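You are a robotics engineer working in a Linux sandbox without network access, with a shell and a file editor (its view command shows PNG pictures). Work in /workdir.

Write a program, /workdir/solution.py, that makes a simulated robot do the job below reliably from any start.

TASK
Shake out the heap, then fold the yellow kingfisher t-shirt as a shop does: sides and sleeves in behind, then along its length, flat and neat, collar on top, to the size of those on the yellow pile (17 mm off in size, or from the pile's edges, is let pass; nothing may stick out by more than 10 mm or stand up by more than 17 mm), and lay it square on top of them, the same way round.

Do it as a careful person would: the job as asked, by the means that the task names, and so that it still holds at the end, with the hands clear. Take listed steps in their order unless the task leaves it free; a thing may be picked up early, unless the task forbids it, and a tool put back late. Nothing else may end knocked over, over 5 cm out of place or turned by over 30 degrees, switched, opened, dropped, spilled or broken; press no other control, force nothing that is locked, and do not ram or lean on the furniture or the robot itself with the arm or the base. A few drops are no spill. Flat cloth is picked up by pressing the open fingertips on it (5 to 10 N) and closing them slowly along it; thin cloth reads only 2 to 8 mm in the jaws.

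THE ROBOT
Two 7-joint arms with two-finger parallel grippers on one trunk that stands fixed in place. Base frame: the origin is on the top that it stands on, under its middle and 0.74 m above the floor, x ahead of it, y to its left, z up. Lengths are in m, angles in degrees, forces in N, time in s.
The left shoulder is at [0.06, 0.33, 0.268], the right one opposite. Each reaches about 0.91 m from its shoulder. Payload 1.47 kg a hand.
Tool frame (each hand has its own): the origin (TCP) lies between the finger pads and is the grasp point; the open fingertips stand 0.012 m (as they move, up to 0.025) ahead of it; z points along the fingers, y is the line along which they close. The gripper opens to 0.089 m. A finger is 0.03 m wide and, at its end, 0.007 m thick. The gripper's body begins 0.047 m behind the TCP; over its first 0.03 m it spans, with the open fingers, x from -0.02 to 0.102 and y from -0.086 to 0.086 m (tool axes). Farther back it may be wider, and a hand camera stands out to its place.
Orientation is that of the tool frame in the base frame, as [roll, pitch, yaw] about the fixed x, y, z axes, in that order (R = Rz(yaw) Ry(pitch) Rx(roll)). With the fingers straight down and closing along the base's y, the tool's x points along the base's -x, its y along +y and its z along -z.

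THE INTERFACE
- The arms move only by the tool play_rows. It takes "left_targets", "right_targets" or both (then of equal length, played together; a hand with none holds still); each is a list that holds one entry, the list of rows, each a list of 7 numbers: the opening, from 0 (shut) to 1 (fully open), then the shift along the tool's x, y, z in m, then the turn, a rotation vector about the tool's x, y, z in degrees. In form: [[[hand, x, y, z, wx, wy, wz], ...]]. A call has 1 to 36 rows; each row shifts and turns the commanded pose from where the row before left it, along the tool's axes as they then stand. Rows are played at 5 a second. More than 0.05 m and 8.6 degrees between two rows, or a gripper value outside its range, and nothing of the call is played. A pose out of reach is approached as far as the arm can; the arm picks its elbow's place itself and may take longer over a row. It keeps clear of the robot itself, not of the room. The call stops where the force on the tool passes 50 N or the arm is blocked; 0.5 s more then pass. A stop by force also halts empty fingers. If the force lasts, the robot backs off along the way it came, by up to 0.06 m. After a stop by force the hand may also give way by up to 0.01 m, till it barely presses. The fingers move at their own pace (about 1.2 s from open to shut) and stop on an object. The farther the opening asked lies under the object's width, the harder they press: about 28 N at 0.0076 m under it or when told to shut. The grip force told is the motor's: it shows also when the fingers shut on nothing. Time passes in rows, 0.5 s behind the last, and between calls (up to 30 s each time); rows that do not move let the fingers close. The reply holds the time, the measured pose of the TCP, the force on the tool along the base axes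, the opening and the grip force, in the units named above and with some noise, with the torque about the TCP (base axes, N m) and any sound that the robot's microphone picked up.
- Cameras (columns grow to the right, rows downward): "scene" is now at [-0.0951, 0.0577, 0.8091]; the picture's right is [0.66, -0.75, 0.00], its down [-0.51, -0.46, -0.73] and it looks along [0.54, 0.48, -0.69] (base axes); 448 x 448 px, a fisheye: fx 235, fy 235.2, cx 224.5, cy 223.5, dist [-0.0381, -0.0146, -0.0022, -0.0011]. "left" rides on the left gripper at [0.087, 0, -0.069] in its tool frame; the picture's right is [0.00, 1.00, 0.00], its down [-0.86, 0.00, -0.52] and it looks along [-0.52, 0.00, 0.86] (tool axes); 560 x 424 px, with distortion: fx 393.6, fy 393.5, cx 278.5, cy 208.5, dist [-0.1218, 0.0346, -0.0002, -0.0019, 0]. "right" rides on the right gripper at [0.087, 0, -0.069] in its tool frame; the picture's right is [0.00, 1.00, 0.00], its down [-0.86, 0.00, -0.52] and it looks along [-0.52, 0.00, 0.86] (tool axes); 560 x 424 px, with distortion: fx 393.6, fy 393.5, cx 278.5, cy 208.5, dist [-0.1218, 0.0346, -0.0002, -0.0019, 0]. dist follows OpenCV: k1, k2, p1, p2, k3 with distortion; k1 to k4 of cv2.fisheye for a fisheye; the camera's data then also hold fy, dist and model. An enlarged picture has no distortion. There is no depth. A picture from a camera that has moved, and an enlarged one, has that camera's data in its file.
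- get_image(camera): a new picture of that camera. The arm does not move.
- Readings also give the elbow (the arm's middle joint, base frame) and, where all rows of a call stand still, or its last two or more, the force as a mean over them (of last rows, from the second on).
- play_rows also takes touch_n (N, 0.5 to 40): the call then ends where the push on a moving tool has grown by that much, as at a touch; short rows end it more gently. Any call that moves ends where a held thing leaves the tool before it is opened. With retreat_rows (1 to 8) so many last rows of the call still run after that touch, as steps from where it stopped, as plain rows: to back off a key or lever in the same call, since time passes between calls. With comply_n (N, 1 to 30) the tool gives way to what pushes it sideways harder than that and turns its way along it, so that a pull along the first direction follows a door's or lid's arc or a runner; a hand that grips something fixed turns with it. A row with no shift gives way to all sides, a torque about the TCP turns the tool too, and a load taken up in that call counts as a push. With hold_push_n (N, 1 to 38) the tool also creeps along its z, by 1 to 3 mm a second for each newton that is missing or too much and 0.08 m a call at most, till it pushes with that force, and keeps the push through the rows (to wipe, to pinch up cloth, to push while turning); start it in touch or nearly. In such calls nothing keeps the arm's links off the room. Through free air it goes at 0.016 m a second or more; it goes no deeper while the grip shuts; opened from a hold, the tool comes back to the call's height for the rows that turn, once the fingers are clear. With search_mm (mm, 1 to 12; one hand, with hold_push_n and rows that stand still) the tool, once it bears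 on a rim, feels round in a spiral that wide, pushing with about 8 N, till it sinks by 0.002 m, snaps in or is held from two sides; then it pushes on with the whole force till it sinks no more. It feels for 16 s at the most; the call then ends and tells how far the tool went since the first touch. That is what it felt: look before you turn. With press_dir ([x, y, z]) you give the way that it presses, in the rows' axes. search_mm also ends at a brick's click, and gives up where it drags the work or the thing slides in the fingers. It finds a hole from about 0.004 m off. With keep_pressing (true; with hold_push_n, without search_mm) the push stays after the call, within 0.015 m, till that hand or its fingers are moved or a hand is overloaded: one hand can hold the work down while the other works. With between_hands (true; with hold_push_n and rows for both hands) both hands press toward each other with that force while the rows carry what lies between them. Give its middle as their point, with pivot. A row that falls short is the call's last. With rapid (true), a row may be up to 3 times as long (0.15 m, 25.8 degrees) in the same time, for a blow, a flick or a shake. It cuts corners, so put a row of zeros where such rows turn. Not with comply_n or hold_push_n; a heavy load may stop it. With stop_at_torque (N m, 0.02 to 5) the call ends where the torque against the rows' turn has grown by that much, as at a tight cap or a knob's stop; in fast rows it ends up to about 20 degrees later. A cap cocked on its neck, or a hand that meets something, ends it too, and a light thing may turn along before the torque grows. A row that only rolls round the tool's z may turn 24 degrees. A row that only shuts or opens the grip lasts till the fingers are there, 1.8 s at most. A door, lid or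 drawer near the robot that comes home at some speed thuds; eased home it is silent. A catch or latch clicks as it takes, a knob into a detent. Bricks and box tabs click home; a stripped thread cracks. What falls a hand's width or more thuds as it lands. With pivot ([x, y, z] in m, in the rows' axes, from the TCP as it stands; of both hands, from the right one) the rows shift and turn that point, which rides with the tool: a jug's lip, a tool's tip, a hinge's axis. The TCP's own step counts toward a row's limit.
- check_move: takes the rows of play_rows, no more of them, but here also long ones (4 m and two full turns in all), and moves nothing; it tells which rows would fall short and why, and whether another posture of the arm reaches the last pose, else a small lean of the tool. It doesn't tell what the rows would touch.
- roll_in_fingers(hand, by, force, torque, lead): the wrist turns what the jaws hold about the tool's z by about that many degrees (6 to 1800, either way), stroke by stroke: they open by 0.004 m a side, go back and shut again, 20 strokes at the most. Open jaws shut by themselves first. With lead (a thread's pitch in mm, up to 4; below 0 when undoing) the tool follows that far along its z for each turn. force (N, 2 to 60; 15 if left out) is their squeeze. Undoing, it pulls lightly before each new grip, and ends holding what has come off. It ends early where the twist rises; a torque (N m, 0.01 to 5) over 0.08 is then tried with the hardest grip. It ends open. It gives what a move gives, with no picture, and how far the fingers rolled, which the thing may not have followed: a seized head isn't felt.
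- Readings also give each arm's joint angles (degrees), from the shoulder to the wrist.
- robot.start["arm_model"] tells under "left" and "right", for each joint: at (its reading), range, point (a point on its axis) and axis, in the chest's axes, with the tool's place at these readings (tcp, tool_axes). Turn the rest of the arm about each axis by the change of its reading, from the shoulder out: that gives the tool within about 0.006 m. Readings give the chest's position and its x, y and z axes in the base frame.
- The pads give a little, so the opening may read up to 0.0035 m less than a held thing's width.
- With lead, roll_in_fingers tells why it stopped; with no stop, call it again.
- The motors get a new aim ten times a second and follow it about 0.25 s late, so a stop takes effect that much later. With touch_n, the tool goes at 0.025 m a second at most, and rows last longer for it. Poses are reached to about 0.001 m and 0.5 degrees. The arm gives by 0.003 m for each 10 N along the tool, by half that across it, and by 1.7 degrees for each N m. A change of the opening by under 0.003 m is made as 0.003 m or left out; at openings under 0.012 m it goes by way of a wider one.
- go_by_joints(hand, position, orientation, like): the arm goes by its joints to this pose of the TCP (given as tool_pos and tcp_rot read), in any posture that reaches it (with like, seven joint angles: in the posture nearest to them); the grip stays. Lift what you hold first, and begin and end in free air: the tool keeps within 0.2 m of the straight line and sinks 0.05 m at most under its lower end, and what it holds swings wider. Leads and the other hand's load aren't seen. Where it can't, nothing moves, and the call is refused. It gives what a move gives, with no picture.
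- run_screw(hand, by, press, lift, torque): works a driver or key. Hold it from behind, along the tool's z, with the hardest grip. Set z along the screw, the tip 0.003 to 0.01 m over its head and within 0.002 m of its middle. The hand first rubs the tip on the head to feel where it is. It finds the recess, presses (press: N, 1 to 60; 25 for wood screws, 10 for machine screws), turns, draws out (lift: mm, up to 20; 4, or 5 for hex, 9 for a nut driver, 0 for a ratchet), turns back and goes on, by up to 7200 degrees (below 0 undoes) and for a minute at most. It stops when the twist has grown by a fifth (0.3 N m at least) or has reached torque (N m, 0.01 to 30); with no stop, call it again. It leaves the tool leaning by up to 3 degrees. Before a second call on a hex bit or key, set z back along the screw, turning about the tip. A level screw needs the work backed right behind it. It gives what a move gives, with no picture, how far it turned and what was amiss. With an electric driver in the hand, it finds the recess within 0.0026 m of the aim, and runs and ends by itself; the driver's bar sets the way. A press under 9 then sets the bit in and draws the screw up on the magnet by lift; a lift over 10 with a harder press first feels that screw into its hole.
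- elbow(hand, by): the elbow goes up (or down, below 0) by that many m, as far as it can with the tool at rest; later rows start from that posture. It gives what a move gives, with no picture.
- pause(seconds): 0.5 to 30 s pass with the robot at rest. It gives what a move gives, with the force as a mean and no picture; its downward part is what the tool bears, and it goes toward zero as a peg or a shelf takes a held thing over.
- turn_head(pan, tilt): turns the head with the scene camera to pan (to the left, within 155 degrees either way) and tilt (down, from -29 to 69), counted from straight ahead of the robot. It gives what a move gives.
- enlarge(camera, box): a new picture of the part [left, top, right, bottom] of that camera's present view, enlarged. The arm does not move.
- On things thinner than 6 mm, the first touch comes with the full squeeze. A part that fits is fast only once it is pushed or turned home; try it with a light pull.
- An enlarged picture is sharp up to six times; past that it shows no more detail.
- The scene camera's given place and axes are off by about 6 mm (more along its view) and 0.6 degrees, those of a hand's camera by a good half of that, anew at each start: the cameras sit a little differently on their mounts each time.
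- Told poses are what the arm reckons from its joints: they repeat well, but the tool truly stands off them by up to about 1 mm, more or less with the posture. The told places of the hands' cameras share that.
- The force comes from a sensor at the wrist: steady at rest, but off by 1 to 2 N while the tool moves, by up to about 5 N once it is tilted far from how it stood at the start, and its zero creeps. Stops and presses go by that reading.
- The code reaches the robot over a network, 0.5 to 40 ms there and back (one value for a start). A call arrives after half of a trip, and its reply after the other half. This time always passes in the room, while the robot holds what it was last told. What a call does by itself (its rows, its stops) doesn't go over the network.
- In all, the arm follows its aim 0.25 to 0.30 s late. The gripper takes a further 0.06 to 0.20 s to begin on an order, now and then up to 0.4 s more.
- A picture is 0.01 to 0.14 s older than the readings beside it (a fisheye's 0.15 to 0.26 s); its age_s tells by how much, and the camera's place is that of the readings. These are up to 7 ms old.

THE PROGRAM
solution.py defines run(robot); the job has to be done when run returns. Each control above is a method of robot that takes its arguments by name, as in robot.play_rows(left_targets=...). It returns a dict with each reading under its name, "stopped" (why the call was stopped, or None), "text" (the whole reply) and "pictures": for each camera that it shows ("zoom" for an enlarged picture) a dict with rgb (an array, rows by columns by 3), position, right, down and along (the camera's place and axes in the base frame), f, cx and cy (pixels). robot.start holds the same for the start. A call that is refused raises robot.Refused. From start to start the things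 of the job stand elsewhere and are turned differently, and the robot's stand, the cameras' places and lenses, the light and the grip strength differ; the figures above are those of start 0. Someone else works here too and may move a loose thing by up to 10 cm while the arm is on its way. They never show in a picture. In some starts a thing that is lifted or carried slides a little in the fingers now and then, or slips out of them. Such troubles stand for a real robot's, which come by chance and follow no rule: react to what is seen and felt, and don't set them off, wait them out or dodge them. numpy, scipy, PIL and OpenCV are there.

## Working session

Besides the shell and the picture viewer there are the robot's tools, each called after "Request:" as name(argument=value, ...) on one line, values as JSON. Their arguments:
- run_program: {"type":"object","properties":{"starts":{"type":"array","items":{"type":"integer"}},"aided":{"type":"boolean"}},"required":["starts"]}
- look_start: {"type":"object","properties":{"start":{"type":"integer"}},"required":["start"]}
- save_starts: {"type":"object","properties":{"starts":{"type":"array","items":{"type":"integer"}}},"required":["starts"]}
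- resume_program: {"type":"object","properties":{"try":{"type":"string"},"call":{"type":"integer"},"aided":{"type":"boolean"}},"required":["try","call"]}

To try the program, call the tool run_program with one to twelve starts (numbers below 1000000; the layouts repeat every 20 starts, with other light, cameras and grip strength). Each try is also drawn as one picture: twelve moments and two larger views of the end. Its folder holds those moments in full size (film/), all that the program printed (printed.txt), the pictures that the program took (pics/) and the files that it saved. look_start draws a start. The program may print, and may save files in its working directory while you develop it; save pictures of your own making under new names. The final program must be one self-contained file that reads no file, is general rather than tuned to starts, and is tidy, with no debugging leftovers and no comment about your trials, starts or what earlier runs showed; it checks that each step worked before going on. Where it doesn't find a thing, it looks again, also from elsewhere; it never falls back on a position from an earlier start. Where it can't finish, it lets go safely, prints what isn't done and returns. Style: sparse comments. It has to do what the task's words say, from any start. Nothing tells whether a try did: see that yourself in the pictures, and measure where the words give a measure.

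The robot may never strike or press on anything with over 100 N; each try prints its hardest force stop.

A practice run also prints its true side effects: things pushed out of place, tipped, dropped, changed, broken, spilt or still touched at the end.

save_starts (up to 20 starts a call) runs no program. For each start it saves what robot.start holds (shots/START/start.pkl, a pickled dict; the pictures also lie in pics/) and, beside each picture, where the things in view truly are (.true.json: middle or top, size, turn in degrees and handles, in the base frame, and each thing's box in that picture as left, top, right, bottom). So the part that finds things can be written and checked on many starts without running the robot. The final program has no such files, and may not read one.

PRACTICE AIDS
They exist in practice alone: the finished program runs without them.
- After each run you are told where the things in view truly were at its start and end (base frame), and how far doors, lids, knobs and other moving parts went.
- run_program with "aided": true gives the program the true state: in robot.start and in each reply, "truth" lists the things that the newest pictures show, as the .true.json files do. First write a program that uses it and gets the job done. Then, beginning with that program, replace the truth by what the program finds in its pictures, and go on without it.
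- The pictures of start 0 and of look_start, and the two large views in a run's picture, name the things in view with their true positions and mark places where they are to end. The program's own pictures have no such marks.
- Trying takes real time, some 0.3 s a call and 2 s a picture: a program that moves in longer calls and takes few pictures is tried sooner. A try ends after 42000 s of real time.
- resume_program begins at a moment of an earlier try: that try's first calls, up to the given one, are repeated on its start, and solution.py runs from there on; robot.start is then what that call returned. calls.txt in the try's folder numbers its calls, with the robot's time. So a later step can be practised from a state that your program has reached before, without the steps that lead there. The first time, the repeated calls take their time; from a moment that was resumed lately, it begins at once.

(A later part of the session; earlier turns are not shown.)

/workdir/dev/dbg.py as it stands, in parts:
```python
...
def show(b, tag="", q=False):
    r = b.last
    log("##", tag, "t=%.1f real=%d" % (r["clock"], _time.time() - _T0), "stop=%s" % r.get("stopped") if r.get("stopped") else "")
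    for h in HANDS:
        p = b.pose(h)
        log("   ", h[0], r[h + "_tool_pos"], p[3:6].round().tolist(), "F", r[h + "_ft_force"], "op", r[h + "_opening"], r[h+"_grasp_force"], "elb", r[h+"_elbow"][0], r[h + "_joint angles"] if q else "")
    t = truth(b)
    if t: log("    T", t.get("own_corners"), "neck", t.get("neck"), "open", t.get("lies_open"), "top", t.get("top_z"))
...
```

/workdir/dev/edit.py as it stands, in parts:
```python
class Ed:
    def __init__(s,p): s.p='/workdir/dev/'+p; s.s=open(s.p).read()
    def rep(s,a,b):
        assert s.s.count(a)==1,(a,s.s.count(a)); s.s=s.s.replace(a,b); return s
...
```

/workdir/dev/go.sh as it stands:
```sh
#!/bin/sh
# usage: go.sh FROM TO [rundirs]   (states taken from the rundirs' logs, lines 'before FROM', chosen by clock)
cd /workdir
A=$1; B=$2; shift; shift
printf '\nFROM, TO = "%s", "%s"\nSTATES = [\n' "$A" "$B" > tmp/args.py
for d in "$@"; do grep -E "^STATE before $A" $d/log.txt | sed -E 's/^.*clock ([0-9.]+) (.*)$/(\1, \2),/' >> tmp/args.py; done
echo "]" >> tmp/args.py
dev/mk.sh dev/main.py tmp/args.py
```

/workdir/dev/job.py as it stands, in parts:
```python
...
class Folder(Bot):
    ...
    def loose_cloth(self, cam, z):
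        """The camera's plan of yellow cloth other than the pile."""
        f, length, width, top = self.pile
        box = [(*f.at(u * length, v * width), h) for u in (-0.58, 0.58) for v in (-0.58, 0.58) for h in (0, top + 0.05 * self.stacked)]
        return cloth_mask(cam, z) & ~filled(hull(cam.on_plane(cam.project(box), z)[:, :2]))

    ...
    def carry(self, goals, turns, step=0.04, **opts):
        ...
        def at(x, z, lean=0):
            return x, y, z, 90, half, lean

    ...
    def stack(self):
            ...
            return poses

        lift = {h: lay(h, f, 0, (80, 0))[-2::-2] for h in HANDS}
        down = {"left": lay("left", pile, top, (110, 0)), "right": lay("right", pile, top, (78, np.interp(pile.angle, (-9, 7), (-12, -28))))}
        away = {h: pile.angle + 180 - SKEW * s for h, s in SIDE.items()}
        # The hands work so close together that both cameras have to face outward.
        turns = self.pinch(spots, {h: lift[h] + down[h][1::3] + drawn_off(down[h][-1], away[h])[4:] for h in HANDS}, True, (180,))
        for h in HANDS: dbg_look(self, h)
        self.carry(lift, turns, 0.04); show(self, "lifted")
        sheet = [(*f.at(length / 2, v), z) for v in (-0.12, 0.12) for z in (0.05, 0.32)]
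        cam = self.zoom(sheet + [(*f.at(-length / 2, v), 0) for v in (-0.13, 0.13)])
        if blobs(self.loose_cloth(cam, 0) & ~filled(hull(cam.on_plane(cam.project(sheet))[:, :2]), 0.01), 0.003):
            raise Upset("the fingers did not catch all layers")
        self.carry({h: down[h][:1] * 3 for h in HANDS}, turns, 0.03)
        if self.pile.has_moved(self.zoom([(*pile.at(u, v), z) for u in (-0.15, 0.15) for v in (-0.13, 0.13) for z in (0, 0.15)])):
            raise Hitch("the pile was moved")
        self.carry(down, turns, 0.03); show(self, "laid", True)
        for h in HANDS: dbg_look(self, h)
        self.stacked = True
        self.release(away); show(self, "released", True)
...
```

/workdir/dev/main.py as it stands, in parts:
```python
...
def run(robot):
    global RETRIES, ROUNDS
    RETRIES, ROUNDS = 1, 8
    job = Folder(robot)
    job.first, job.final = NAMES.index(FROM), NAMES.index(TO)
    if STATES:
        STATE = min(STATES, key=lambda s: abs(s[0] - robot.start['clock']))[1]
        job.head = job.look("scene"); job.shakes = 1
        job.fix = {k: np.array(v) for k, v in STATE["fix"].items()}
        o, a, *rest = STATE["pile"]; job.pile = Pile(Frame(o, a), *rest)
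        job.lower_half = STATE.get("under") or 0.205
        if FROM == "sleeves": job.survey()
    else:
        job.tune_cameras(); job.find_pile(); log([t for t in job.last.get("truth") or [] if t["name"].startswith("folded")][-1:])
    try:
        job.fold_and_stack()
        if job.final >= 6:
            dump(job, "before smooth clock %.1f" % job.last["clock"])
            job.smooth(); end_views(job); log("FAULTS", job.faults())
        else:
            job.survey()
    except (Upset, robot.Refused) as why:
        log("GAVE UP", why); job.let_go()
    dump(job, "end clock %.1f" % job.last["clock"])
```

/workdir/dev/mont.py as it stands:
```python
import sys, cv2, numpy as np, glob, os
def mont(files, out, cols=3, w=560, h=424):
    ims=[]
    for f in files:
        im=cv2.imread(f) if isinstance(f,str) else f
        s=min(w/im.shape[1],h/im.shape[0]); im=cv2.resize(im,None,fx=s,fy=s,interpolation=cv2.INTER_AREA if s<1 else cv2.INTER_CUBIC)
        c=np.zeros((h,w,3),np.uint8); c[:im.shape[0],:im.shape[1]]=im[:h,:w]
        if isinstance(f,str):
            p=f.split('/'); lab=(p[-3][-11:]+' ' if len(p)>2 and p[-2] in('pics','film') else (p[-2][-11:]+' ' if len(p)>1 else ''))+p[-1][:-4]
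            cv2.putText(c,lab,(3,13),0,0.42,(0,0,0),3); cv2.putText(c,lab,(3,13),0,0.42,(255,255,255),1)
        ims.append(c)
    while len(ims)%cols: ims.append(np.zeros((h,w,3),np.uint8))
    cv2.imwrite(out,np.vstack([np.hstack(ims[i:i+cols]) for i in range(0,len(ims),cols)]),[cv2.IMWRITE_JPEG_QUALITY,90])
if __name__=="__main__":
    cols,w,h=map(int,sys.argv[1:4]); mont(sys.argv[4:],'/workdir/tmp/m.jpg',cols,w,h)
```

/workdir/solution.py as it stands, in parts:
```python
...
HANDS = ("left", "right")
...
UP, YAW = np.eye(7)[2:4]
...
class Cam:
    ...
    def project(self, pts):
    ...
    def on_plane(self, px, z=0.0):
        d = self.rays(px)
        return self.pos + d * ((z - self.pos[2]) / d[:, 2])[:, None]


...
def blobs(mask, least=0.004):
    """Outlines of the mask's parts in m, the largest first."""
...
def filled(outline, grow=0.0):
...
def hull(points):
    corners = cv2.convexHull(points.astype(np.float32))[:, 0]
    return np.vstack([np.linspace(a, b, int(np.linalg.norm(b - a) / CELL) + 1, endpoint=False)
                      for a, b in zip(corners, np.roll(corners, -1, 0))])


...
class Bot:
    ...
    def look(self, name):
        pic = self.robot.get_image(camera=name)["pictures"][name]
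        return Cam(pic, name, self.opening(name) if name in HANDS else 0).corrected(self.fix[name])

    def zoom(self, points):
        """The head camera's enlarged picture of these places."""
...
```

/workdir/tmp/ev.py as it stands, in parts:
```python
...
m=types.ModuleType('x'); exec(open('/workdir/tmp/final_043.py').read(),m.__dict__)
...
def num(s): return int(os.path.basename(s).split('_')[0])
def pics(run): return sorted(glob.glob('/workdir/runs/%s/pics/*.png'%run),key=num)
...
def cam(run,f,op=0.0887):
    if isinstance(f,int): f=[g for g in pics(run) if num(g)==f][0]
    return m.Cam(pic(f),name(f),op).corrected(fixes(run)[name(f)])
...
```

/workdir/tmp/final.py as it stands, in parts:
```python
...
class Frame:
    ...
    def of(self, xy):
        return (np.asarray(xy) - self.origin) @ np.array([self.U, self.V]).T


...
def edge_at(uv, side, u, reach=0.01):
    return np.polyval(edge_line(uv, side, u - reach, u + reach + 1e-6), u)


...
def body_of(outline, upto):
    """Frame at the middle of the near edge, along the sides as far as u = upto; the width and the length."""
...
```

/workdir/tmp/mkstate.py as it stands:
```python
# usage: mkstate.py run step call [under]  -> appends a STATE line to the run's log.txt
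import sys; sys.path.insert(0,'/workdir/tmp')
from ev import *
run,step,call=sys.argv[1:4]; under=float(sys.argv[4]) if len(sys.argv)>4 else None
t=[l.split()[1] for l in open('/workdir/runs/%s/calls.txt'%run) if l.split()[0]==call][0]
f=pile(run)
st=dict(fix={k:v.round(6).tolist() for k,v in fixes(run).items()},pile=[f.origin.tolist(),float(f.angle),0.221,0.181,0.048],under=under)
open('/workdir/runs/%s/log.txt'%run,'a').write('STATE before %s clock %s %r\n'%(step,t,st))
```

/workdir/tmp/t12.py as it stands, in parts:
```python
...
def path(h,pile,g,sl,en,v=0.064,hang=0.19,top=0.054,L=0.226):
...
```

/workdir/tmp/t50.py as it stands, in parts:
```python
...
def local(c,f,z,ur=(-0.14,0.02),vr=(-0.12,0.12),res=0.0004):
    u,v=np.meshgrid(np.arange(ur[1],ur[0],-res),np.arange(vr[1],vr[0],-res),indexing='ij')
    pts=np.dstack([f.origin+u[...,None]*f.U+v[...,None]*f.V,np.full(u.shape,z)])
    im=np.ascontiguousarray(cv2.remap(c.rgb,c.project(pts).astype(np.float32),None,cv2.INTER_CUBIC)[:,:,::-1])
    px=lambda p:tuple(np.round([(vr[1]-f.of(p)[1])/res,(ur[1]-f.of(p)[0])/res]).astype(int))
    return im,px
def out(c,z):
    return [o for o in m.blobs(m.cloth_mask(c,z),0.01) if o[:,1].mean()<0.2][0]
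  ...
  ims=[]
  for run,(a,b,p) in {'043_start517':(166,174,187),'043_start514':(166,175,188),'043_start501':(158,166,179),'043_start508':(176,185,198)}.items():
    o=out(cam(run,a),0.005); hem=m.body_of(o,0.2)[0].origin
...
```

```bash
cd /workdir && python3 tmp/mkstate.py 043_start517 stack 149 0.2093 && python3 tmp/mkstate.py 043_start514 stack 153 0.209 && cat dev/edit.py && python3 - <<'EOF'
import sys; sys.path.insert(0,'/workdir/dev')
from edit import Ed
with Ed('job.py') as e:
    e.rep('''        self.carry(lift, turns, 0.04); show(self, "lifted")
''','''        for k in range(3):  #DBG
            self.carry({h: lift[h][k:k + 1] for h in HANDS}, turns, 0.04); show(self, "lift %d" % k)  #DBG
            self.look("left"); self.look("right"); self.zoom([(*f.at(u, v), 0) for u in (-0.14, 0.05) for v in (-0.1, 0.1)])  #DBG
        lift = {h: lift[h][3:] for h in HANDS}  #DBG
        self.carry(lift, turns, 0.04); show(self, "lifted")
''')
    e.rep('''        if blobs(self.loose_cloth(cam, 0) & ~filled(hull(cam.on_plane(cam.project(sheet))''','''        if HALT: raise SystemExit  #DBG
        if blobs(self.loose_cloth(cam, 0) & ~filled(hull(cam.on_plane(cam.project(sheet))''')
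EOF
sed -i 's/^NAMES = /HALT = True\nNAMES = /' dev/main.py
python3 - <<'EOF'
s=open('/workdir/dev/main.py').read()
s=s.replace('''    except (Upset, robot.Refused) as why:
        log("GAVE UP"''','''    except SystemExit:
        pass
    except (Upset, robot.Refused) as why:
        log("GAVE UP"''')
open('/workdir/dev/main.py','w').write(s)
EOF
dev/go.sh stack stack runs/043_start517 runs/043_start514 && tail -5 solution.py | cut -c1-200
```

```text
class Ed:
    def __init__(s,p): s.p='/workdir/dev/'+p; s.s=open(s.p).read()
    def rep(s,a,b):
        assert s.s.count(a)==1,(a,s.s.count(a)); s.s=s.s.replace(a,b); return s
    def all(s,a,b):
        assert a in s.s,a; s.s=s.s.replace(a,b); return s
    def cut(s,a,b,new):
        i=s.s.index(a); j=s.s.index(b,i) if b else len(s.s); s.s=s.s[:i]+new+s.s[j:]; return s
    def __enter__(s): return s
    def __exit__(s,t,*a):
        if t is None: open(s.p,'w').write(s.s)
FROM, TO = "stack", "stack"
STATES = [
(302.2, {'fix': {'scene': [-0.003484, 0.00296, -0.004385, -0.010831, 0.003047, -0.006722], 'left': [-0.001626, -0.001593, -0.008816, -0.003999, -0.001344, -0.005581], 'right': [-0.001186, 0.004309, -0
(293.8, {'fix': {'scene': [-0.004157, -0.001842, 0.010196, -0.003341, -0.000545, -0.002152], 'left': [-0.000247, -0.000507, 0.003201, -0.002538, -0.001517, -0.010449], 'right': [-0.001805, -0.002809, 
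]
```

Request:
resume_program(try="043_start517", call=149, aided=true)

```text
start 517: the program ran to its end; ended at 335 s after 36 calls; force stops 0; side effects: ts tee is still touched; picture: runs/044_start517/film.png
truly, at the start (base frame, m): yellow kingfisher t-shirt middle [0.299, 0.087, 0.032], its own corners (two of the hem, then the upper outer ends) [[0.295, 0.166, 0.001], [0.304, 0.094, 0.001], [0.201, 0.038, 0.001], [0.376, 0.142, 0.001]], the middle of its top edge [0.277, 0.003, 0.005], 20% lying open; folded yellow t-shirt middle [0.337, 0.408, 0.043], turned 91.0 degrees; folded yellow t-shirt middle [0.327, 0.405, 0.022], turned 88.0 degrees; shirt ware board middle [0.332, 0.404, 0.006], turned 90.0 degrees
truly, at the end (base frame, m): yellow kingfisher t-shirt middle [0.473, -0.013, 0.103], its own corners (two of the hem, then the upper outer ends) [[0.455, -0.011, 0.297], [0.476, 0.026, 0.29], [0.466, -0.068, 0.047], [0.518, 0.037, 0.028]], the middle of its top edge [0.521, 0.006, 0.002], 13% lying open; folded yellow t-shirt middle [0.337, 0.408, 0.043], turned 91.0 degrees; folded yellow t-shirt middle [0.327, 0.405, 0.022], turned 88.0 degrees
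```

```bash
cd /workdir; grep -v "^STATE" runs/044_start517/log.txt | cut -c1-250; ls runs/044_start517/pics | grep png | tr '\n' ' '
```

```text
stage room 0.086 {'left': ([-39.0, -23.0, 0.0, 115.0, 16.0, 100.0, -128.0], (0.0))}
stage room 0.061 {'left': ([-21.0, -34.0, 0.0, 125.0, 19.0, 97.0, -109.0], (0.0))}
height 0.049 0.8899988525057057
pile [0.337  0.4078] 0.4 [0.2191 0.1793 0.049 ]
wood scene 0.097
## survey t=309.9 real=1848 
    l [0.3997, 0.4697, 0.3002] [180.0, -0.0, -0.0] F [-0.1, 0.3, 0.2] op 0.0299 0.0 elb 0.006 
    r [0.3998, -0.4694, 0.3001] [180.0, 0.0, 0.0] F [0.0, 0.2, -0.2] op 0.0136 0.0 elb 0.0051 
    T [[0.252, -0.001, 0.012], [0.264, 0.021, 0.013], [0.404, -0.061, 0.015], [0.333, 0.046, 0.024]] neck [0.278, 0.003, 0.032] open 0.26 top 0.058
stage room 0.100 {'left': ([34.0, -23.0, 0.0, 120.0, 17.0, 72.0, -59.0], (0.0))}
package [ 0.3464 -0.0033] -2.4 0.1826 0.2305
hem behind tips 0.021221992506712 line 0.056221992506712004
   rooms [0.02  0.013 0.029] links 0.05
stage room 0.013 {'left': ([100.0, -46.0, -50.0, 156.0, -38.0, 63.0, 149.0], (180.0)), 'right': ([50.0, -32.0, 0.0, 159.0, 0.0, 52.0, 124.0], (-180.0))}
## pressed t=327.2 real=1876 
    l [0.2655, 0.0742, 0.0279] [250.0, 7.0, -3.0] F [0.0, 1.1, 3.6] op 0.0461 0.4 elb 0.1019 
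    r [0.2598, -0.074, 0.0283] [106.0, 8.0, 2.0] F [-1.2, -0.6, 5.8] op 0.0467 1.1 elb 0.0798 
    T [[0.252, -0.001, 0.012], [0.264, 0.022, 0.013], [0.404, -0.061, 0.015], [0.333, 0.045, 0.024]] neck [0.278, 0.003, 0.031] open 0.27 top 0.054
## shut t=329.7 real=1924 
    l [0.2857, 0.0666, 0.0274] [250.0, 11.0, -4.0] F [-1.6, 0.4, 4.5] op 0.0064 17.7 elb 0.095 [107.3, 0.7, -60.8, 161.3, -31.6, 8.8, 147.1]
    r [0.2802, -0.0681, 0.0282] [106.0, 12.0, 3.0] F [-1.2, 0.3, 4.3] op 0.0052 23.9 elb 0.0941 [32.7, -0.4, 14.3, 161.5, -36.3, 10.2, 156.8]
    T [[0.255, -0.004, 0.015], [0.271, 0.029, 0.016], [0.404, -0.061, 0.014], [0.334, 0.045, 0.025]] neck [0.278, 0.003, 0.032] open 0.24 top 0.054
## lift 0 t=330.6 real=1945 
    l [0.2874, 0.0685, 0.0453] [250.0, 11.0, -7.0] F [-0.4, -0.2, 0.2] op 0.0061 17.7 elb 0.1118 
    r [0.2807, -0.0704, 0.0452] [105.0, 12.0, 6.0] F [-0.3, 0.6, -0.2] op 0.0049 27.6 elb 0.071 
    T [[0.261, -0.002, 0.034], [0.274, 0.028, 0.036], [0.404, -0.061, 0.014], [0.334, 0.046, 0.024]] neck [0.284, -0.002, 0.047] open 0.23 top 0.067
## lift 1 t=331.6 real=1964 
    l [0.3008, 0.0694, 0.0828] [252.0, 12.0, -11.0] F [-0.3, 0.1, 0.3] op 0.0061 17.5 elb 0.1169 
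    r [0.2956, -0.0717, 0.083] [104.0, 12.0, 10.0] F [0.0, 0.6, -0.2] op 0.0049 27.8 elb 0.0412 
    T [[0.281, -0.001, 0.077], [0.299, 0.026, 0.08], [0.404, -0.061, 0.014], [0.341, 0.048, 0.033]] neck [0.312, 0.003, 0.077] open 0.21 top 0.106
## lift 2 t=332.8 real=1990 
    l [0.3281, 0.0698, 0.1207] [254.0, 10.0, -14.0] F [0.5, 0.2, 0.2] op 0.0061 17.5 elb 0.124 
    r [0.3219, -0.0749, 0.1203] [101.0, 12.0, 13.0] F [0.1, 0.7, -0.6] op 0.0049 28.0 elb 0.0289 
    T [[0.31, -0.003, 0.12], [0.332, 0.027, 0.12], [0.407, -0.061, 0.014], [0.363, 0.047, 0.059]] neck [0.346, 0.006, 0.105] open 0.18 top 0.14
## lifted t=335.3 real=2034 
    l [0.4612, 0.0659, 0.289] [267.0, 4.0, -18.0] F [0.3, 0.1, -0.3] op 0.0061 17.2 elb 0.1602 
    r [0.4556, -0.0823, 0.2887] [88.0, 6.0, 18.0] F [0.1, 0.4, 0.0] op 0.0049 27.7 elb 0.0609 
    T [[0.455, -0.011, 0.297], [0.476, 0.026, 0.29], [0.466, -0.068, 0.047], [0.518, 0.037, 0.028]] neck [0.521, 0.006, 0.002] open 0.12 top 0.297
183_scene.png 186_left.png 188_left.png 190_scene.png 191_zoom.png 193_left.png 198_zoom.png 201_left.png 202_right.png 204_left.png 205_right.png 207_left.png 208_right.png 209_zoom.png 211_left.png 212_right.png 213_zoom.png 215_left.png 216_right.png 217_zoom.png 219_zoom.png 
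```

```bash
cd /workdir && python3 dev/mont.py 4 480 364 runs/044_start517/pics/{191_zoom,193_left,201_left,202_right,204_left,205_right,207_left,208_right,211_left,212_right,213_zoom,219_zoom}.png; head -c 1500 runs/044_start517/calls.txt | head -5; sed -n 140,152p runs/044_start517/calls.txt
```

```text
1 1.1 s turn_head
2 4.1 s go_by_joints
3 7.2 s go_by_joints
4 7.2 s get_image
5 7.3 s enlarge
140 274.2 s play_rows
141 276.4 s play_rows
142 281.0 s go_by_joints
143 285.5 s go_by_joints
144 285.6 s get_image
145 285.9 s enlarge
146 288.1 s go_by_joints
147 296.1 s play_rows
148 298.4 s play_rows
149 299.4 s play_rows
150 299.4 s get_image
151 301.5 s go_by_joints
152 304.3 s go_by_joints
```

View /workdir/tmp/m.jpg

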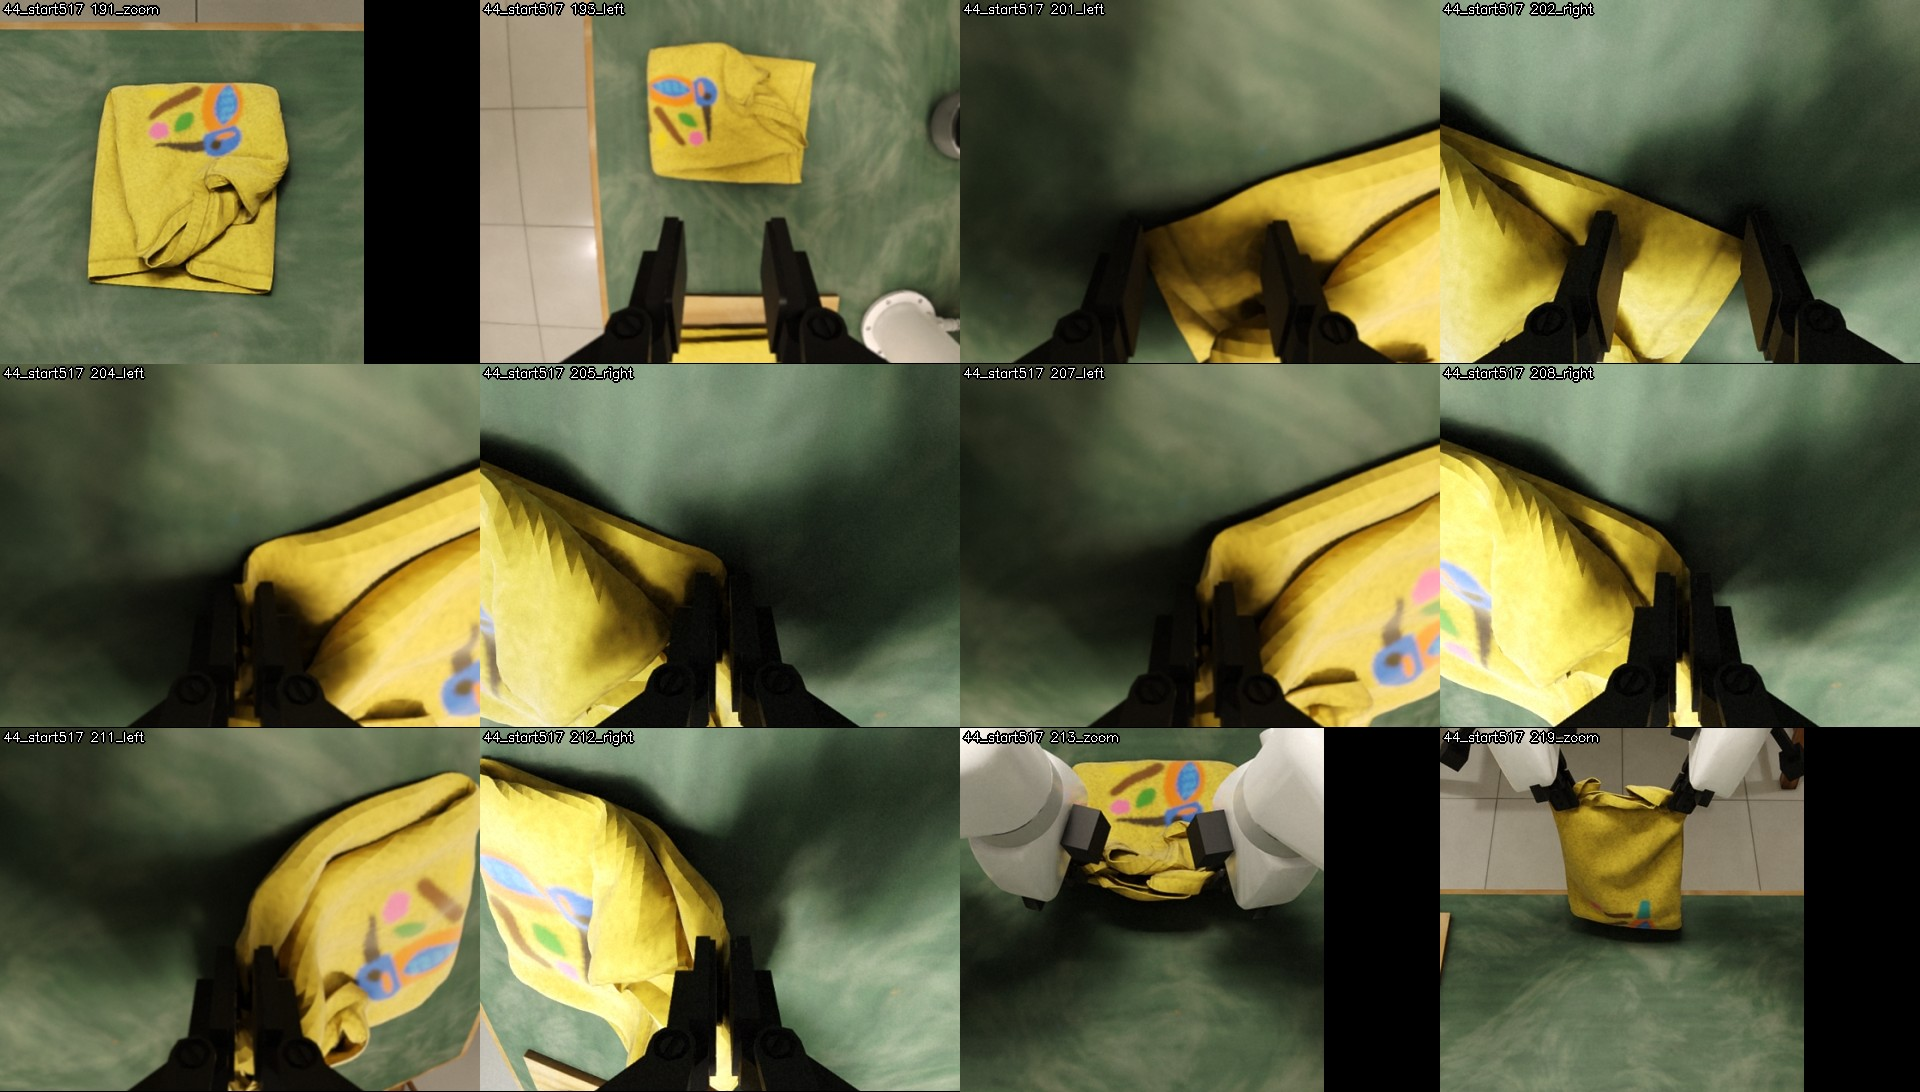

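```bash
cd /workdir && cat > tmp/t51.py <<'EOF'
import sys; sys.path.insert(0,'/workdir/tmp'); sys.path.insert(0,'/workdir/dev')
from t50 import *
ims=[]
for run,p in (('043_start508',129),('043_start508',148),('043_start508',167),('043_start514',131),('043_start514',156),('043_start517',152),('043_start501',147)):
    fs=[g for g in pics(run) if g.endswith('zoom.png') and abs(num(g)-p)<=4]
    c=cam(run,fs[0]); o=out(c,0.003); f,width,length=m.body_of(o,0.4); uv=f.of(o)
    held={s:m.edge_at(uv,s,length-0.06)-s*0.02 for s in (1,-1)}
    lines={s:min(m.edge_at(uv[:,::-1],1,v)-0.025,length-0.034) for s,v in held.items()}
    print(run,num(fs[0]),f.origin.round(4),round(f.angle,1),round(width,4),round(length,4),{s:(round(length-lines[s],4),f.at(lines[s]+0.04,held[s]).round(4)) for s in (1,-1)})
    im,px=local(c,f,0.003,(0.34,0.49))
    for s in (1,-1):
        for d in (0,0.04):
            cv2.line(im,px(f.at(lines[s]+d,held[s]-0.015)),px(f.at(lines[s]+d,held[s]+0.015)),(255,0,0),1)
    cv2.putText(im,'%s %d'%(run,num(fs[0])),(4,20),0,0.6,(0,0,0),2); ims.append(im)
mont.mont(ims,'/workdir/tmp/m.jpg',3,600,375)
EOF
ls runs/043_start514/pics | grep png | awk -F_ '$1>120 && $1<190' | tr '\n' ' '; python3 tmp/t51.py
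```

```text
130_scene.png 131_zoom.png 135_zoom.png 152_scene.png 153_zoom.png 154_scene.png 155_zoom.png 159_zoom.png 166_zoom.png 174_scene.png 175_zoom.png 183_left.png 185_left.png 187_scene.png 188_zoom.png 043_start508 129 [ 0.0998 -0.0225] -6.7 0.1821 0.4425 {1: (np.float64(0.034), array([ 0.5523, -0.0146])), -1: (np.float64(0.0364), array([ 0.5353, -0.1388]))}
043_start508 146 [ 0.102  -0.0229] -6.8 0.1821 0.4418 {1: (np.float64(0.0387), array([ 0.5489, -0.0168])), -1: (np.float64(0.0369), array([ 0.5361, -0.1389]))}
043_start508 165 [ 0.1035 -0.0254] -6.5 0.1827 0.4406 {1: (np.float64(0.0423), array([ 0.5457, -0.0171])), -1: (np.float64(0.0373), array([ 0.5367, -0.1394]))}
043_start514 131 [ 0.1024 -0.0205] -6.2 0.1749 0.4403 {1: (np.float64(0.034), array([ 0.5525, -0.0098])), -1: (np.float64(0.034), array([ 0.5393, -0.1308]))}
043_start514 153 [ 0.1026 -0.0203] -6.8 0.1759 0.4363 {1: (np.float64(0.034), array([ 0.5487, -0.0141])), -1: (np.float64(0.034), array([ 0.5349, -0.1302]))}
043_start517 152 [ 0.0948 -0.0126] -2.0 0.172 0.4401 {1: (np.float64(0.034), array([0.5427, 0.0318])), -1: (np.float64(0.0344), array([ 0.538 , -0.0904]))}
043_start501 147 [ 0.0985 -0.0185] 5.4 0.1736 0.4411 {1: (np.float64(0.034), array([0.5379, 0.0834])), -1: (np.float64(0.0349), array([ 0.5489, -0.0427]))}
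```

View /workdir/tmp/m.jpg

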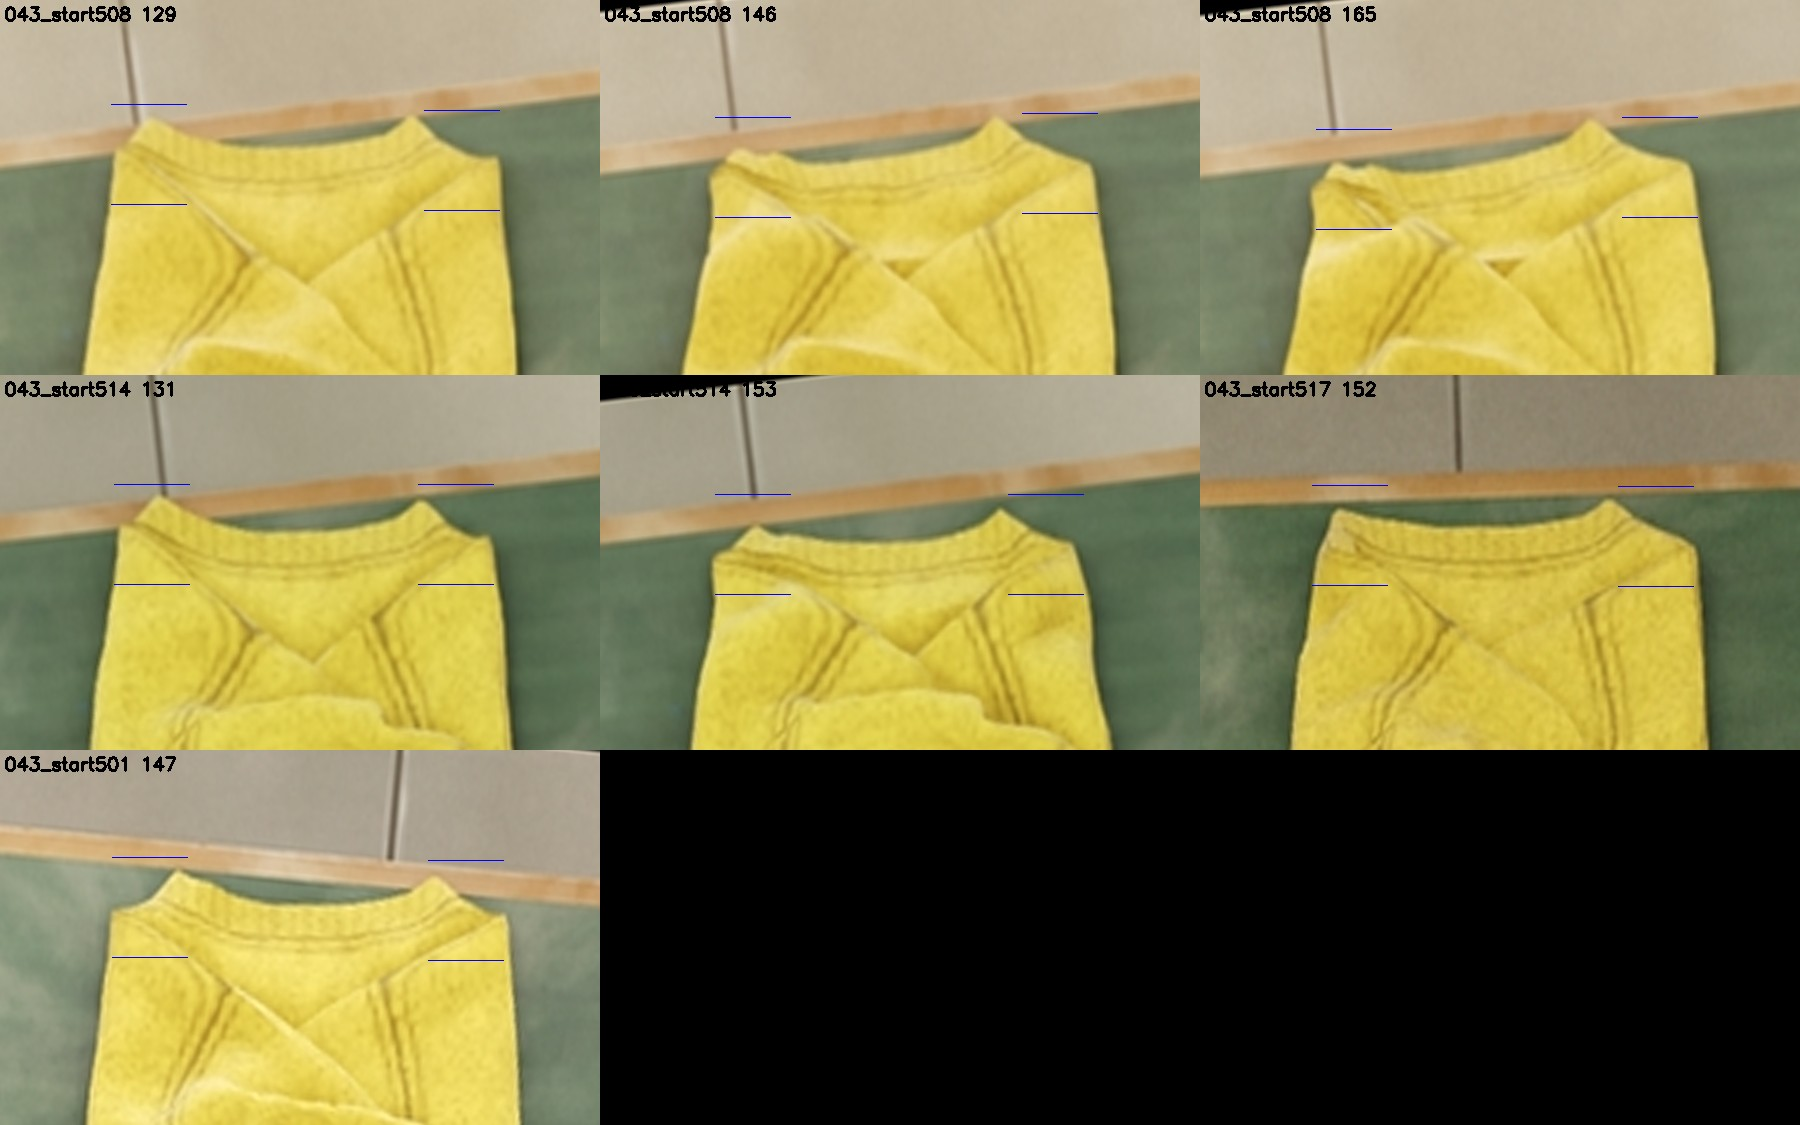

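```bash
cd /workdir && cat > tmp/t52.py <<'EOF'
import re,glob,sys,numpy as np,ast
rows=[]
for run in sorted(sum((glob.glob('/workdir/runs/%s*'%a) for a in sys.argv[1:]),[])):
    L=open(run+'/log.txt').read().split('\n'); step='?'
    for i,l in enumerate(L):
        if l.startswith('STATE before'): step=l.split()[2]
        if l.startswith('## pressed'):
            j=next((k for k in range(i+1,len(L)) if L[k].startswith('## shut') or L[k].startswith('UPSET')),None)
            if j is None or not L[j].startswith('## shut'): continue
            for d in (1,2):
                def parse(s):
                    m=re.match(r'\s+([lr]) (\[.*?\]) (\[.*?\]) F (\[.*?\]) op (\S+) (\S+)',s); return m[1],*[ast.literal_eval(x) for x in m.groups()[1:]]
                h,p,a,F,op,g=parse(L[i+d]); _,p2,a2,F2,op2,g2=parse(L[j+d])
                if op<0.02 or p[2]>0.045: continue
                t=np.radians(np.hypot(a[1],a[2])); t2=np.radians(np.hypot(a2[1],a2[2]))
                ho=p[2]-0.025*np.cos(t)-(op/2+0.007)*np.sin(t); hi=p[2]-0.025*np.cos(t)+op/2*np.sin(t)
                rows.append((step,run[-3:],h,'op %.0f tilt %.0f outer %.1f inner %.1f F %.1f | shut tip %.1f F %.1f op %.1f %s'%(op*1e3,np.degrees(t),ho*1e3,hi*1e3,F[2],(p2[2]-0.025*np.cos(t2))*1e3,F2[2],op2*1e3,'MISS' if op2<0.001 else ''),p[0]))
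for s in ('right','left','up','stack'):
    print('==',s)
    for r in rows:
        if r[0]==s: print(r[1],r[2],'x %.2f'%r[4],r[3])
EOF
python3 tmp/t52.py 041 042 | awk '/== right/{p=1;n=0} /== left/{p=0} /== up/{p=1} p'
```

```text
== right
401 l x 0.12 op 30 tilt 3 outer 0.4 inner 2.3 F 3.2 | shut tip 1.9 F 6.8 op 2.5 
401 r x 0.42 op 36 tilt 3 outer 1.1 inner 3.4 F 5.5 | shut tip 3.6 F 11.2 op 3.2 
406 l x 0.12 op 30 tilt 3 outer 0.7 inner 2.8 F 5.5 | shut tip 2.4 F 7.0 op 2.9 
406 r x 0.42 op 30 tilt 3 outer 0.1 inner 1.9 F 4.4 | shut tip 1.5 F 7.7 op 2.9 
409 l x 0.12 op 30 tilt 3 outer -0.0 inner 1.9 F 4.2 | shut tip 1.6 F 7.3 op 2.9 
409 r x 0.40 op 30 tilt 4 outer 0.4 inner 2.7 F 4.9 | shut tip 2.3 F 10.4 op 2.9 
413 l x 0.13 op 30 tilt 3 outer 0.4 inner 2.3 F 4.1 | shut tip 1.8 F 6.7 op 2.3 
413 r x 0.42 op 30 tilt 4 outer -0.2 inner 2.1 F 3.5 | shut tip 1.5 F 8.9 op 2.3 
414 l x 0.12 op 30 tilt 3 outer -0.2 inner 1.9 F 5.3 | shut tip 1.5 F 6.9 op 3.2 
414 r x 0.42 op 30 tilt 3 outer 1.5 inner 3.4 F 6.5 | shut tip 2.5 F 6.8 op 3.2 
407 l x 0.12 op 30 tilt 3 outer -0.1 inner 2.0 F 3.7 | shut tip 1.6 F 7.3 op 2.0 
407 r x 0.41 op 30 tilt 4 outer 0.3 inner 2.6 F 4.2 | shut tip 2.4 F 5.4 op 5.2 
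415 l x 0.12 op 30 tilt 3 outer -0.3 inner 1.8 F 2.7 | shut tip 1.0 F 7.8 op 2.9 
415 r x 0.40 op 30 tilt 4 outer 0.9 inner 3.2 F 5.7 | shut tip 2.8 F 11.7 op 2.4 
416 l x 0.12 op 30 tilt 3 outer -0.1 inner 1.8 F 2.6 | shut tip 1.5 F 7.2 op 2.9 
416 r x 0.41 op 30 tilt 3 outer 0.8 inner 2.7 F 6.0 | shut tip 2.4 F 10.2 op 4.1 
417 l x 0.11 op 30 tilt 3 outer -0.0 inner 1.9 F 4.2 | shut tip 1.6 F 7.8 op 2.8 
417 r x 0.39 op 30 tilt 3 outer 1.4 inner 3.3 F 5.2 | shut tip 2.9 F 9.9 op 2.8 
418 l x 0.12 op 30 tilt 3 outer 0.1 inner 2.0 F 3.3 | shut tip 1.3 F 6.9 op 2.8 
418 r x 0.43 op 30 tilt 4 outer 0.8 inner 3.1 F 5.4 | shut tip 2.4 F 8.8 op 2.8 
419 l x 0.11 op 30 tilt 3 outer 0.1 inner 2.0 F 2.3 | shut tip 1.2 F 7.1 op 2.1 
419 r x 0.40 op 30 tilt 3 outer 1.0 inner 2.9 F 5.8 | shut tip 2.8 F 10.6 op 2.3 
== up
401 l x 0.52 op 40 tilt 3 outer -0.1 inner 2.4 F 3.3 | shut tip 2.4 F 8.2 op 3.6 
401 r x 0.51 op 40 tilt 3 outer 0.9 inner 3.4 F 3.7 | shut tip 3.4 F 9.7 op 2.2 
406 l x 0.54 op 40 tilt 3 outer 0.4 inner 2.9 F 3.9 | shut tip 3.1 F 8.6 op 3.3 
406 r x 0.53 op 40 tilt 3 outer 0.6 inner 3.1 F 4.8 | shut tip 3.4 F 7.9 op 2.4 
409 l x 0.53 op 41 tilt 3 outer 0.6 inner 3.1 F 4.1 | shut tip 3.5 F 7.9 op 2.6 
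409 r x 0.52 op 40 tilt 3 outer 0.3 inner 2.8 F 3.4 | shut tip 3.1 F 7.8 op 3.2 
413 l x 0.53 op 40 tilt 3 outer 0.2 inner 2.7 F 3.7 | shut tip 3.2 F 7.9 op 2.6 
413 r x 0.53 op 40 tilt 3 outer 0.5 inner 3.0 F 4.3 | shut tip 3.2 F 9.3 op 2.6 
414 l x 0.53 op 40 tilt 3 outer 0.2 inner 2.7 F 4.7 | shut tip 3.0 F 8.8 op 3.2 
414 r x 0.53 op 40 tilt 3 outer -0.7 inner 1.8 F 2.7 | shut tip 2.2 F 8.4 op 2.8 
407 l x 0.53 op 40 tilt 3 outer 0.5 inner 3.0 F 4.6 | shut tip 3.2 F 8.8 op 3.2 
407 r x 0.52 op 40 tilt 3 outer 0.2 inner 2.7 F 5.8 | shut tip 3.4 F 6.0 op 0.4 MISS
407 r x 0.51 op 45 tilt 3 outer 0.2 inner 2.9 F 2.7 | shut tip 4.1 F 6.1 op 4.0 
415 l x 0.53 op 40 tilt 3 outer 0.2 inner 2.7 F 3.7 | shut tip 3.1 F 4.8 op 3.1 
415 r x 0.51 op 41 tilt 3 outer 0.8 inner 3.3 F 5.0 | shut tip 3.3 F 9.1 op 3.1 
416 l x 0.54 op 40 tilt 3 outer 0.3 inner 2.8 F 4.2 | shut tip 3.0 F 8.9 op 3.2 
416 r x 0.53 op 40 tilt 3 outer 0.2 inner 2.7 F 4.4 | shut tip 2.9 F 10.3 op 1.7 
417 l x 0.53 op 40 tilt 3 outer 0.2 inner 2.7 F 3.6 | shut tip 2.8 F 7.4 op 3.1 
417 r x 0.52 op 40 tilt 3 outer 0.9 inner 3.4 F 4.5 | shut tip 3.6 F 9.9 op 2.8 
418 l x 0.53 op 40 tilt 3 outer 0.2 inner 2.7 F 4.4 | shut tip 3.0 F 8.8 op 2.8 
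418 r x 0.53 op 40 tilt 3 outer 0.3 inner 2.8 F 3.3 | shut tip 3.2 F 8.9 op 3.2 
419 l x 0.53 op 40 tilt 3 outer 0.3 inner 2.8 F 3.8 | shut tip 2.9 F 5.6 op 3.9 
419 r x 0.52 op 40 tilt 3 outer 0.6 inner 3.1 F 3.6 | shut tip 3.4 F 8.1 op 2.9 
== stack
401 l x 0.26 op 46 tilt 8 outer -0.7 inner 7.0 F 3.1 | shut tip 5.5 F 10.0 op 6.5 
401 r x 0.25 op 47 tilt 8 outer -0.8 inner 6.9 F 1.9 | shut tip 5.1 F 15.1 op 5.0 
406 l x 0.27 op 46 tilt 8 outer -1.1 inner 6.4 F 3.8 | shut tip 5.6 F 13.9 op 5.9 
406 r x 0.24 op 47 tilt 8 outer -1.0 inner 6.5 F 3.1 | shut tip 5.7 F 15.2 op 5.9 
409 l x 0.26 op 46 tilt 9 outer -0.5 inner 7.4 F 1.6 | shut tip 5.4 F 12.0 op 6.1 
409 r x 0.25 op 46 tilt 9 outer -0.4 inner 7.5 F 1.8 | shut tip 4.9 F 19.8 op 7.7 
413 l x 0.26 op 46 tilt 8 outer -0.8 inner 6.3 F 2.3 | shut tip 5.1 F 12.7 op 5.0 
413 r x 0.25 op 46 tilt 8 outer -0.6 inner 7.0 F 2.7 | shut tip 4.5 F 31.9 op 6.3 
414 l x 0.27 op 46 tilt 8 outer -0.7 inner 6.4 F 2.8 | shut tip 5.5 F 17.6 op 6.8 
414 r x 0.25 op 46 tilt 8 outer -0.7 inner 6.9 F 3.8 | shut tip 5.3 F 27.3 op 6.8 
407 l x 0.25 op 46 tilt 8 outer -0.2 inner 7.4 F 3.9 | shut tip 6.8 F 11.1 op 4.4 
407 r x 0.25 op 46 tilt 9 outer -0.0 inner 7.9 F 4.3 | shut tip 6.1 F 17.2 op 5.2 
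415 l x 0.26 op 47 tilt 8 outer -0.6 inner 6.5 F 4.2 | shut tip 5.6 F 16.0 op 6.5 
415 r x 0.24 op 46 tilt 8 outer -0.2 inner 7.3 F 3.1 | shut tip 5.9 F 15.0 op 6.5 
416 l x 0.27 op 47 tilt 8 outer -1.0 inner 6.5 F 2.2 | shut tip 5.3 F 16.1 op 6.1 
416 r x 0.25 op 46 tilt 8 outer -1.1 inner 6.4 F 4.5 | shut tip 5.1 F 22.7 op 5.2 
418 l x 0.26 op 46 tilt 8 outer -0.5 inner 6.4 F 2.1 | shut tip 5.3 F 10.1 op 4.8 
418 r x 0.25 op 46 tilt 8 outer -0.5 inner 7.1 F 2.8 | shut tip 5.5 F 13.9 op 5.2 
419 l x 0.26 op 46 tilt 8 outer -0.2 inner 6.9 F 3.9 | shut tip 5.5 F 12.9 op 7.3 
419 r x 0.25 op 46 tilt 8 outer -0.8 inner 6.8 F 3.5 | shut tip 5.3 F 19.9 op 4.7 
```

```bash
cd /workdir && cat tmp/t46b.py; python3 tmp/ev.py runs/043_start5{01,03,08,10,14,17}; ls runs/043_start508/film; sed -n 160,215p runs/043_start508/calls.txt | tr '\n' ';'
```

```text
import sys; sys.path.insert(0,'/workdir/tmp')
import t46, numpy as np, multiprocessing as mp
t46.PL=((0.368, 0.393, -4.0),(0.341, 0.427, 6.0),(0.366, 0.402, 5.0),(0.34, 0.417, 14.0),(0.34, 0.399, -6.0),(0.339, 0.43, 5.0),(0.358, 0.394, -4.0),(0.362, 0.412, 0.0),(0.351, 0.397, -3.0),(0.334, 0.427, 6.0),(0.334, 0.391, -6.0),(0.334, 0.404, -1.0),(0.358, 0.388, -2.0),(0.338, 0.424, 4.0),(0.337, 0.412, -9.0),(0.354, 0.395, 5.0),(0.35, 0.413, -7.0),(0.337, 0.408, 1.0),(0.335, 0.392, 7.0),(0.339, 0.413, 1.0),(0.36,0.43,-9),(0.37,0.43,0),(0.37,0.43,14))
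t46.PK=((0.345,-0.013,-8),(0.345,-0.041,0),(0.348,0.01,0),(0.341,-0.04,-10),(0.345,0,5))
T0=(-50,-25,0,25,50,75); T1=(-50,-37,-25,-12,0,12,25,50,75)
with mp.Pool(2) as p:
    for a,r in p.imap(t46.one,[((110,0),(78,-30),T0),((110,0),(78,-30),T1)]):
        print(a[0],a[1],len(a[2]))
        for k,n in enumerate(('L','R','gap')): print('   ',n,(r[...,k].min(0)*1000).round().astype(int).tolist())
043_start501 pic 222 u -112  119 v  -96   87 W 183 L 231 [174, 178, 181, 180, 175] 
043_start503 pic 211 u -108  115 v  -90   91 W 181 L 222 [170, 174, 180, 180, 177] 
043_start508 pic 242 u -133  109 v  -88  106 W 194 L 242 [172, 180, 187, 189, 183] Not done: the shirt is not square with the pile's edges
043_start510 pic 263 u -120  117 v  -89  100 W 189 L 237 [174, 178, 182, 186, 185] 
043_start514 pic 615 u -114  113 v -103   94 W 197 L 227 [172, 180, 185, 188, 184] 
043_start517 pic 235 u -122  111 v -108   87 W 194 L 233 [178, 187, 190, 191, 186] 
00_0s.png
01_23s.png
02_61s.png
03_84s.png
04_107s.png
05_140s.png
06_202s.png
07_228s.png
08_257s.png
09_288s.png
10_388s.png
11_410s.png
160 301.0 s play_rows;161 301.9 s play_rows;162 303.7 s go_by_joints;163 306.5 s go_by_joints;164 306.5 s get_image;165 307.8 s go_by_joints;166 307.8 s get_image;167 310.3 s go_by_joints;168 310.3 s get_image;169 310.6 s enlarge;170 314.5 s go_by_joints;171 317.9 s go_by_joints;172 319.1 s play_rows;173 319.1 s enlarge;174 320.5 s play_rows;175 322.8 s play_rows;176 323.9 s play_rows;177 325.6 s play_rows;178 328.8 s play_rows;179 328.8 s enlarge;180 333.0 s play_rows;181 333.0 s enlarge;182 337.1 s play_rows;183 339.4 s play_rows;184 342.1 s play_rows;185 345.7 s go_by_joints;186 348.1 s go_by_joints;187 349.0 s play_rows;188 349.8 s play_rows;189 350.5 s play_rows;190 351.2 s play_rows;191 352.1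 s play_rows;192 359.8 s play_rows;193 360.7 s play_rows;194 361.8 s play_rows;195 368.3 s play_rows;196 369.4 s play_rows;197 375.9 s play_rows;198 376.8 s play_rows;199 378.3 s go_by_joints;200 384.5 s play_rows;201 385.4 s play_rows;202 388.1 s go_by_joints;203 393.9 s play_rows;204 394.8 s play_rows;205 397.7 s go_by_joints;206 403.6 s play_rows;207 404.6 s play_rows;208 407.2 s go_by_joints;209 407.3 s get_image;210 410.0 s go_by_joints;211 410.1 s get_image;
```

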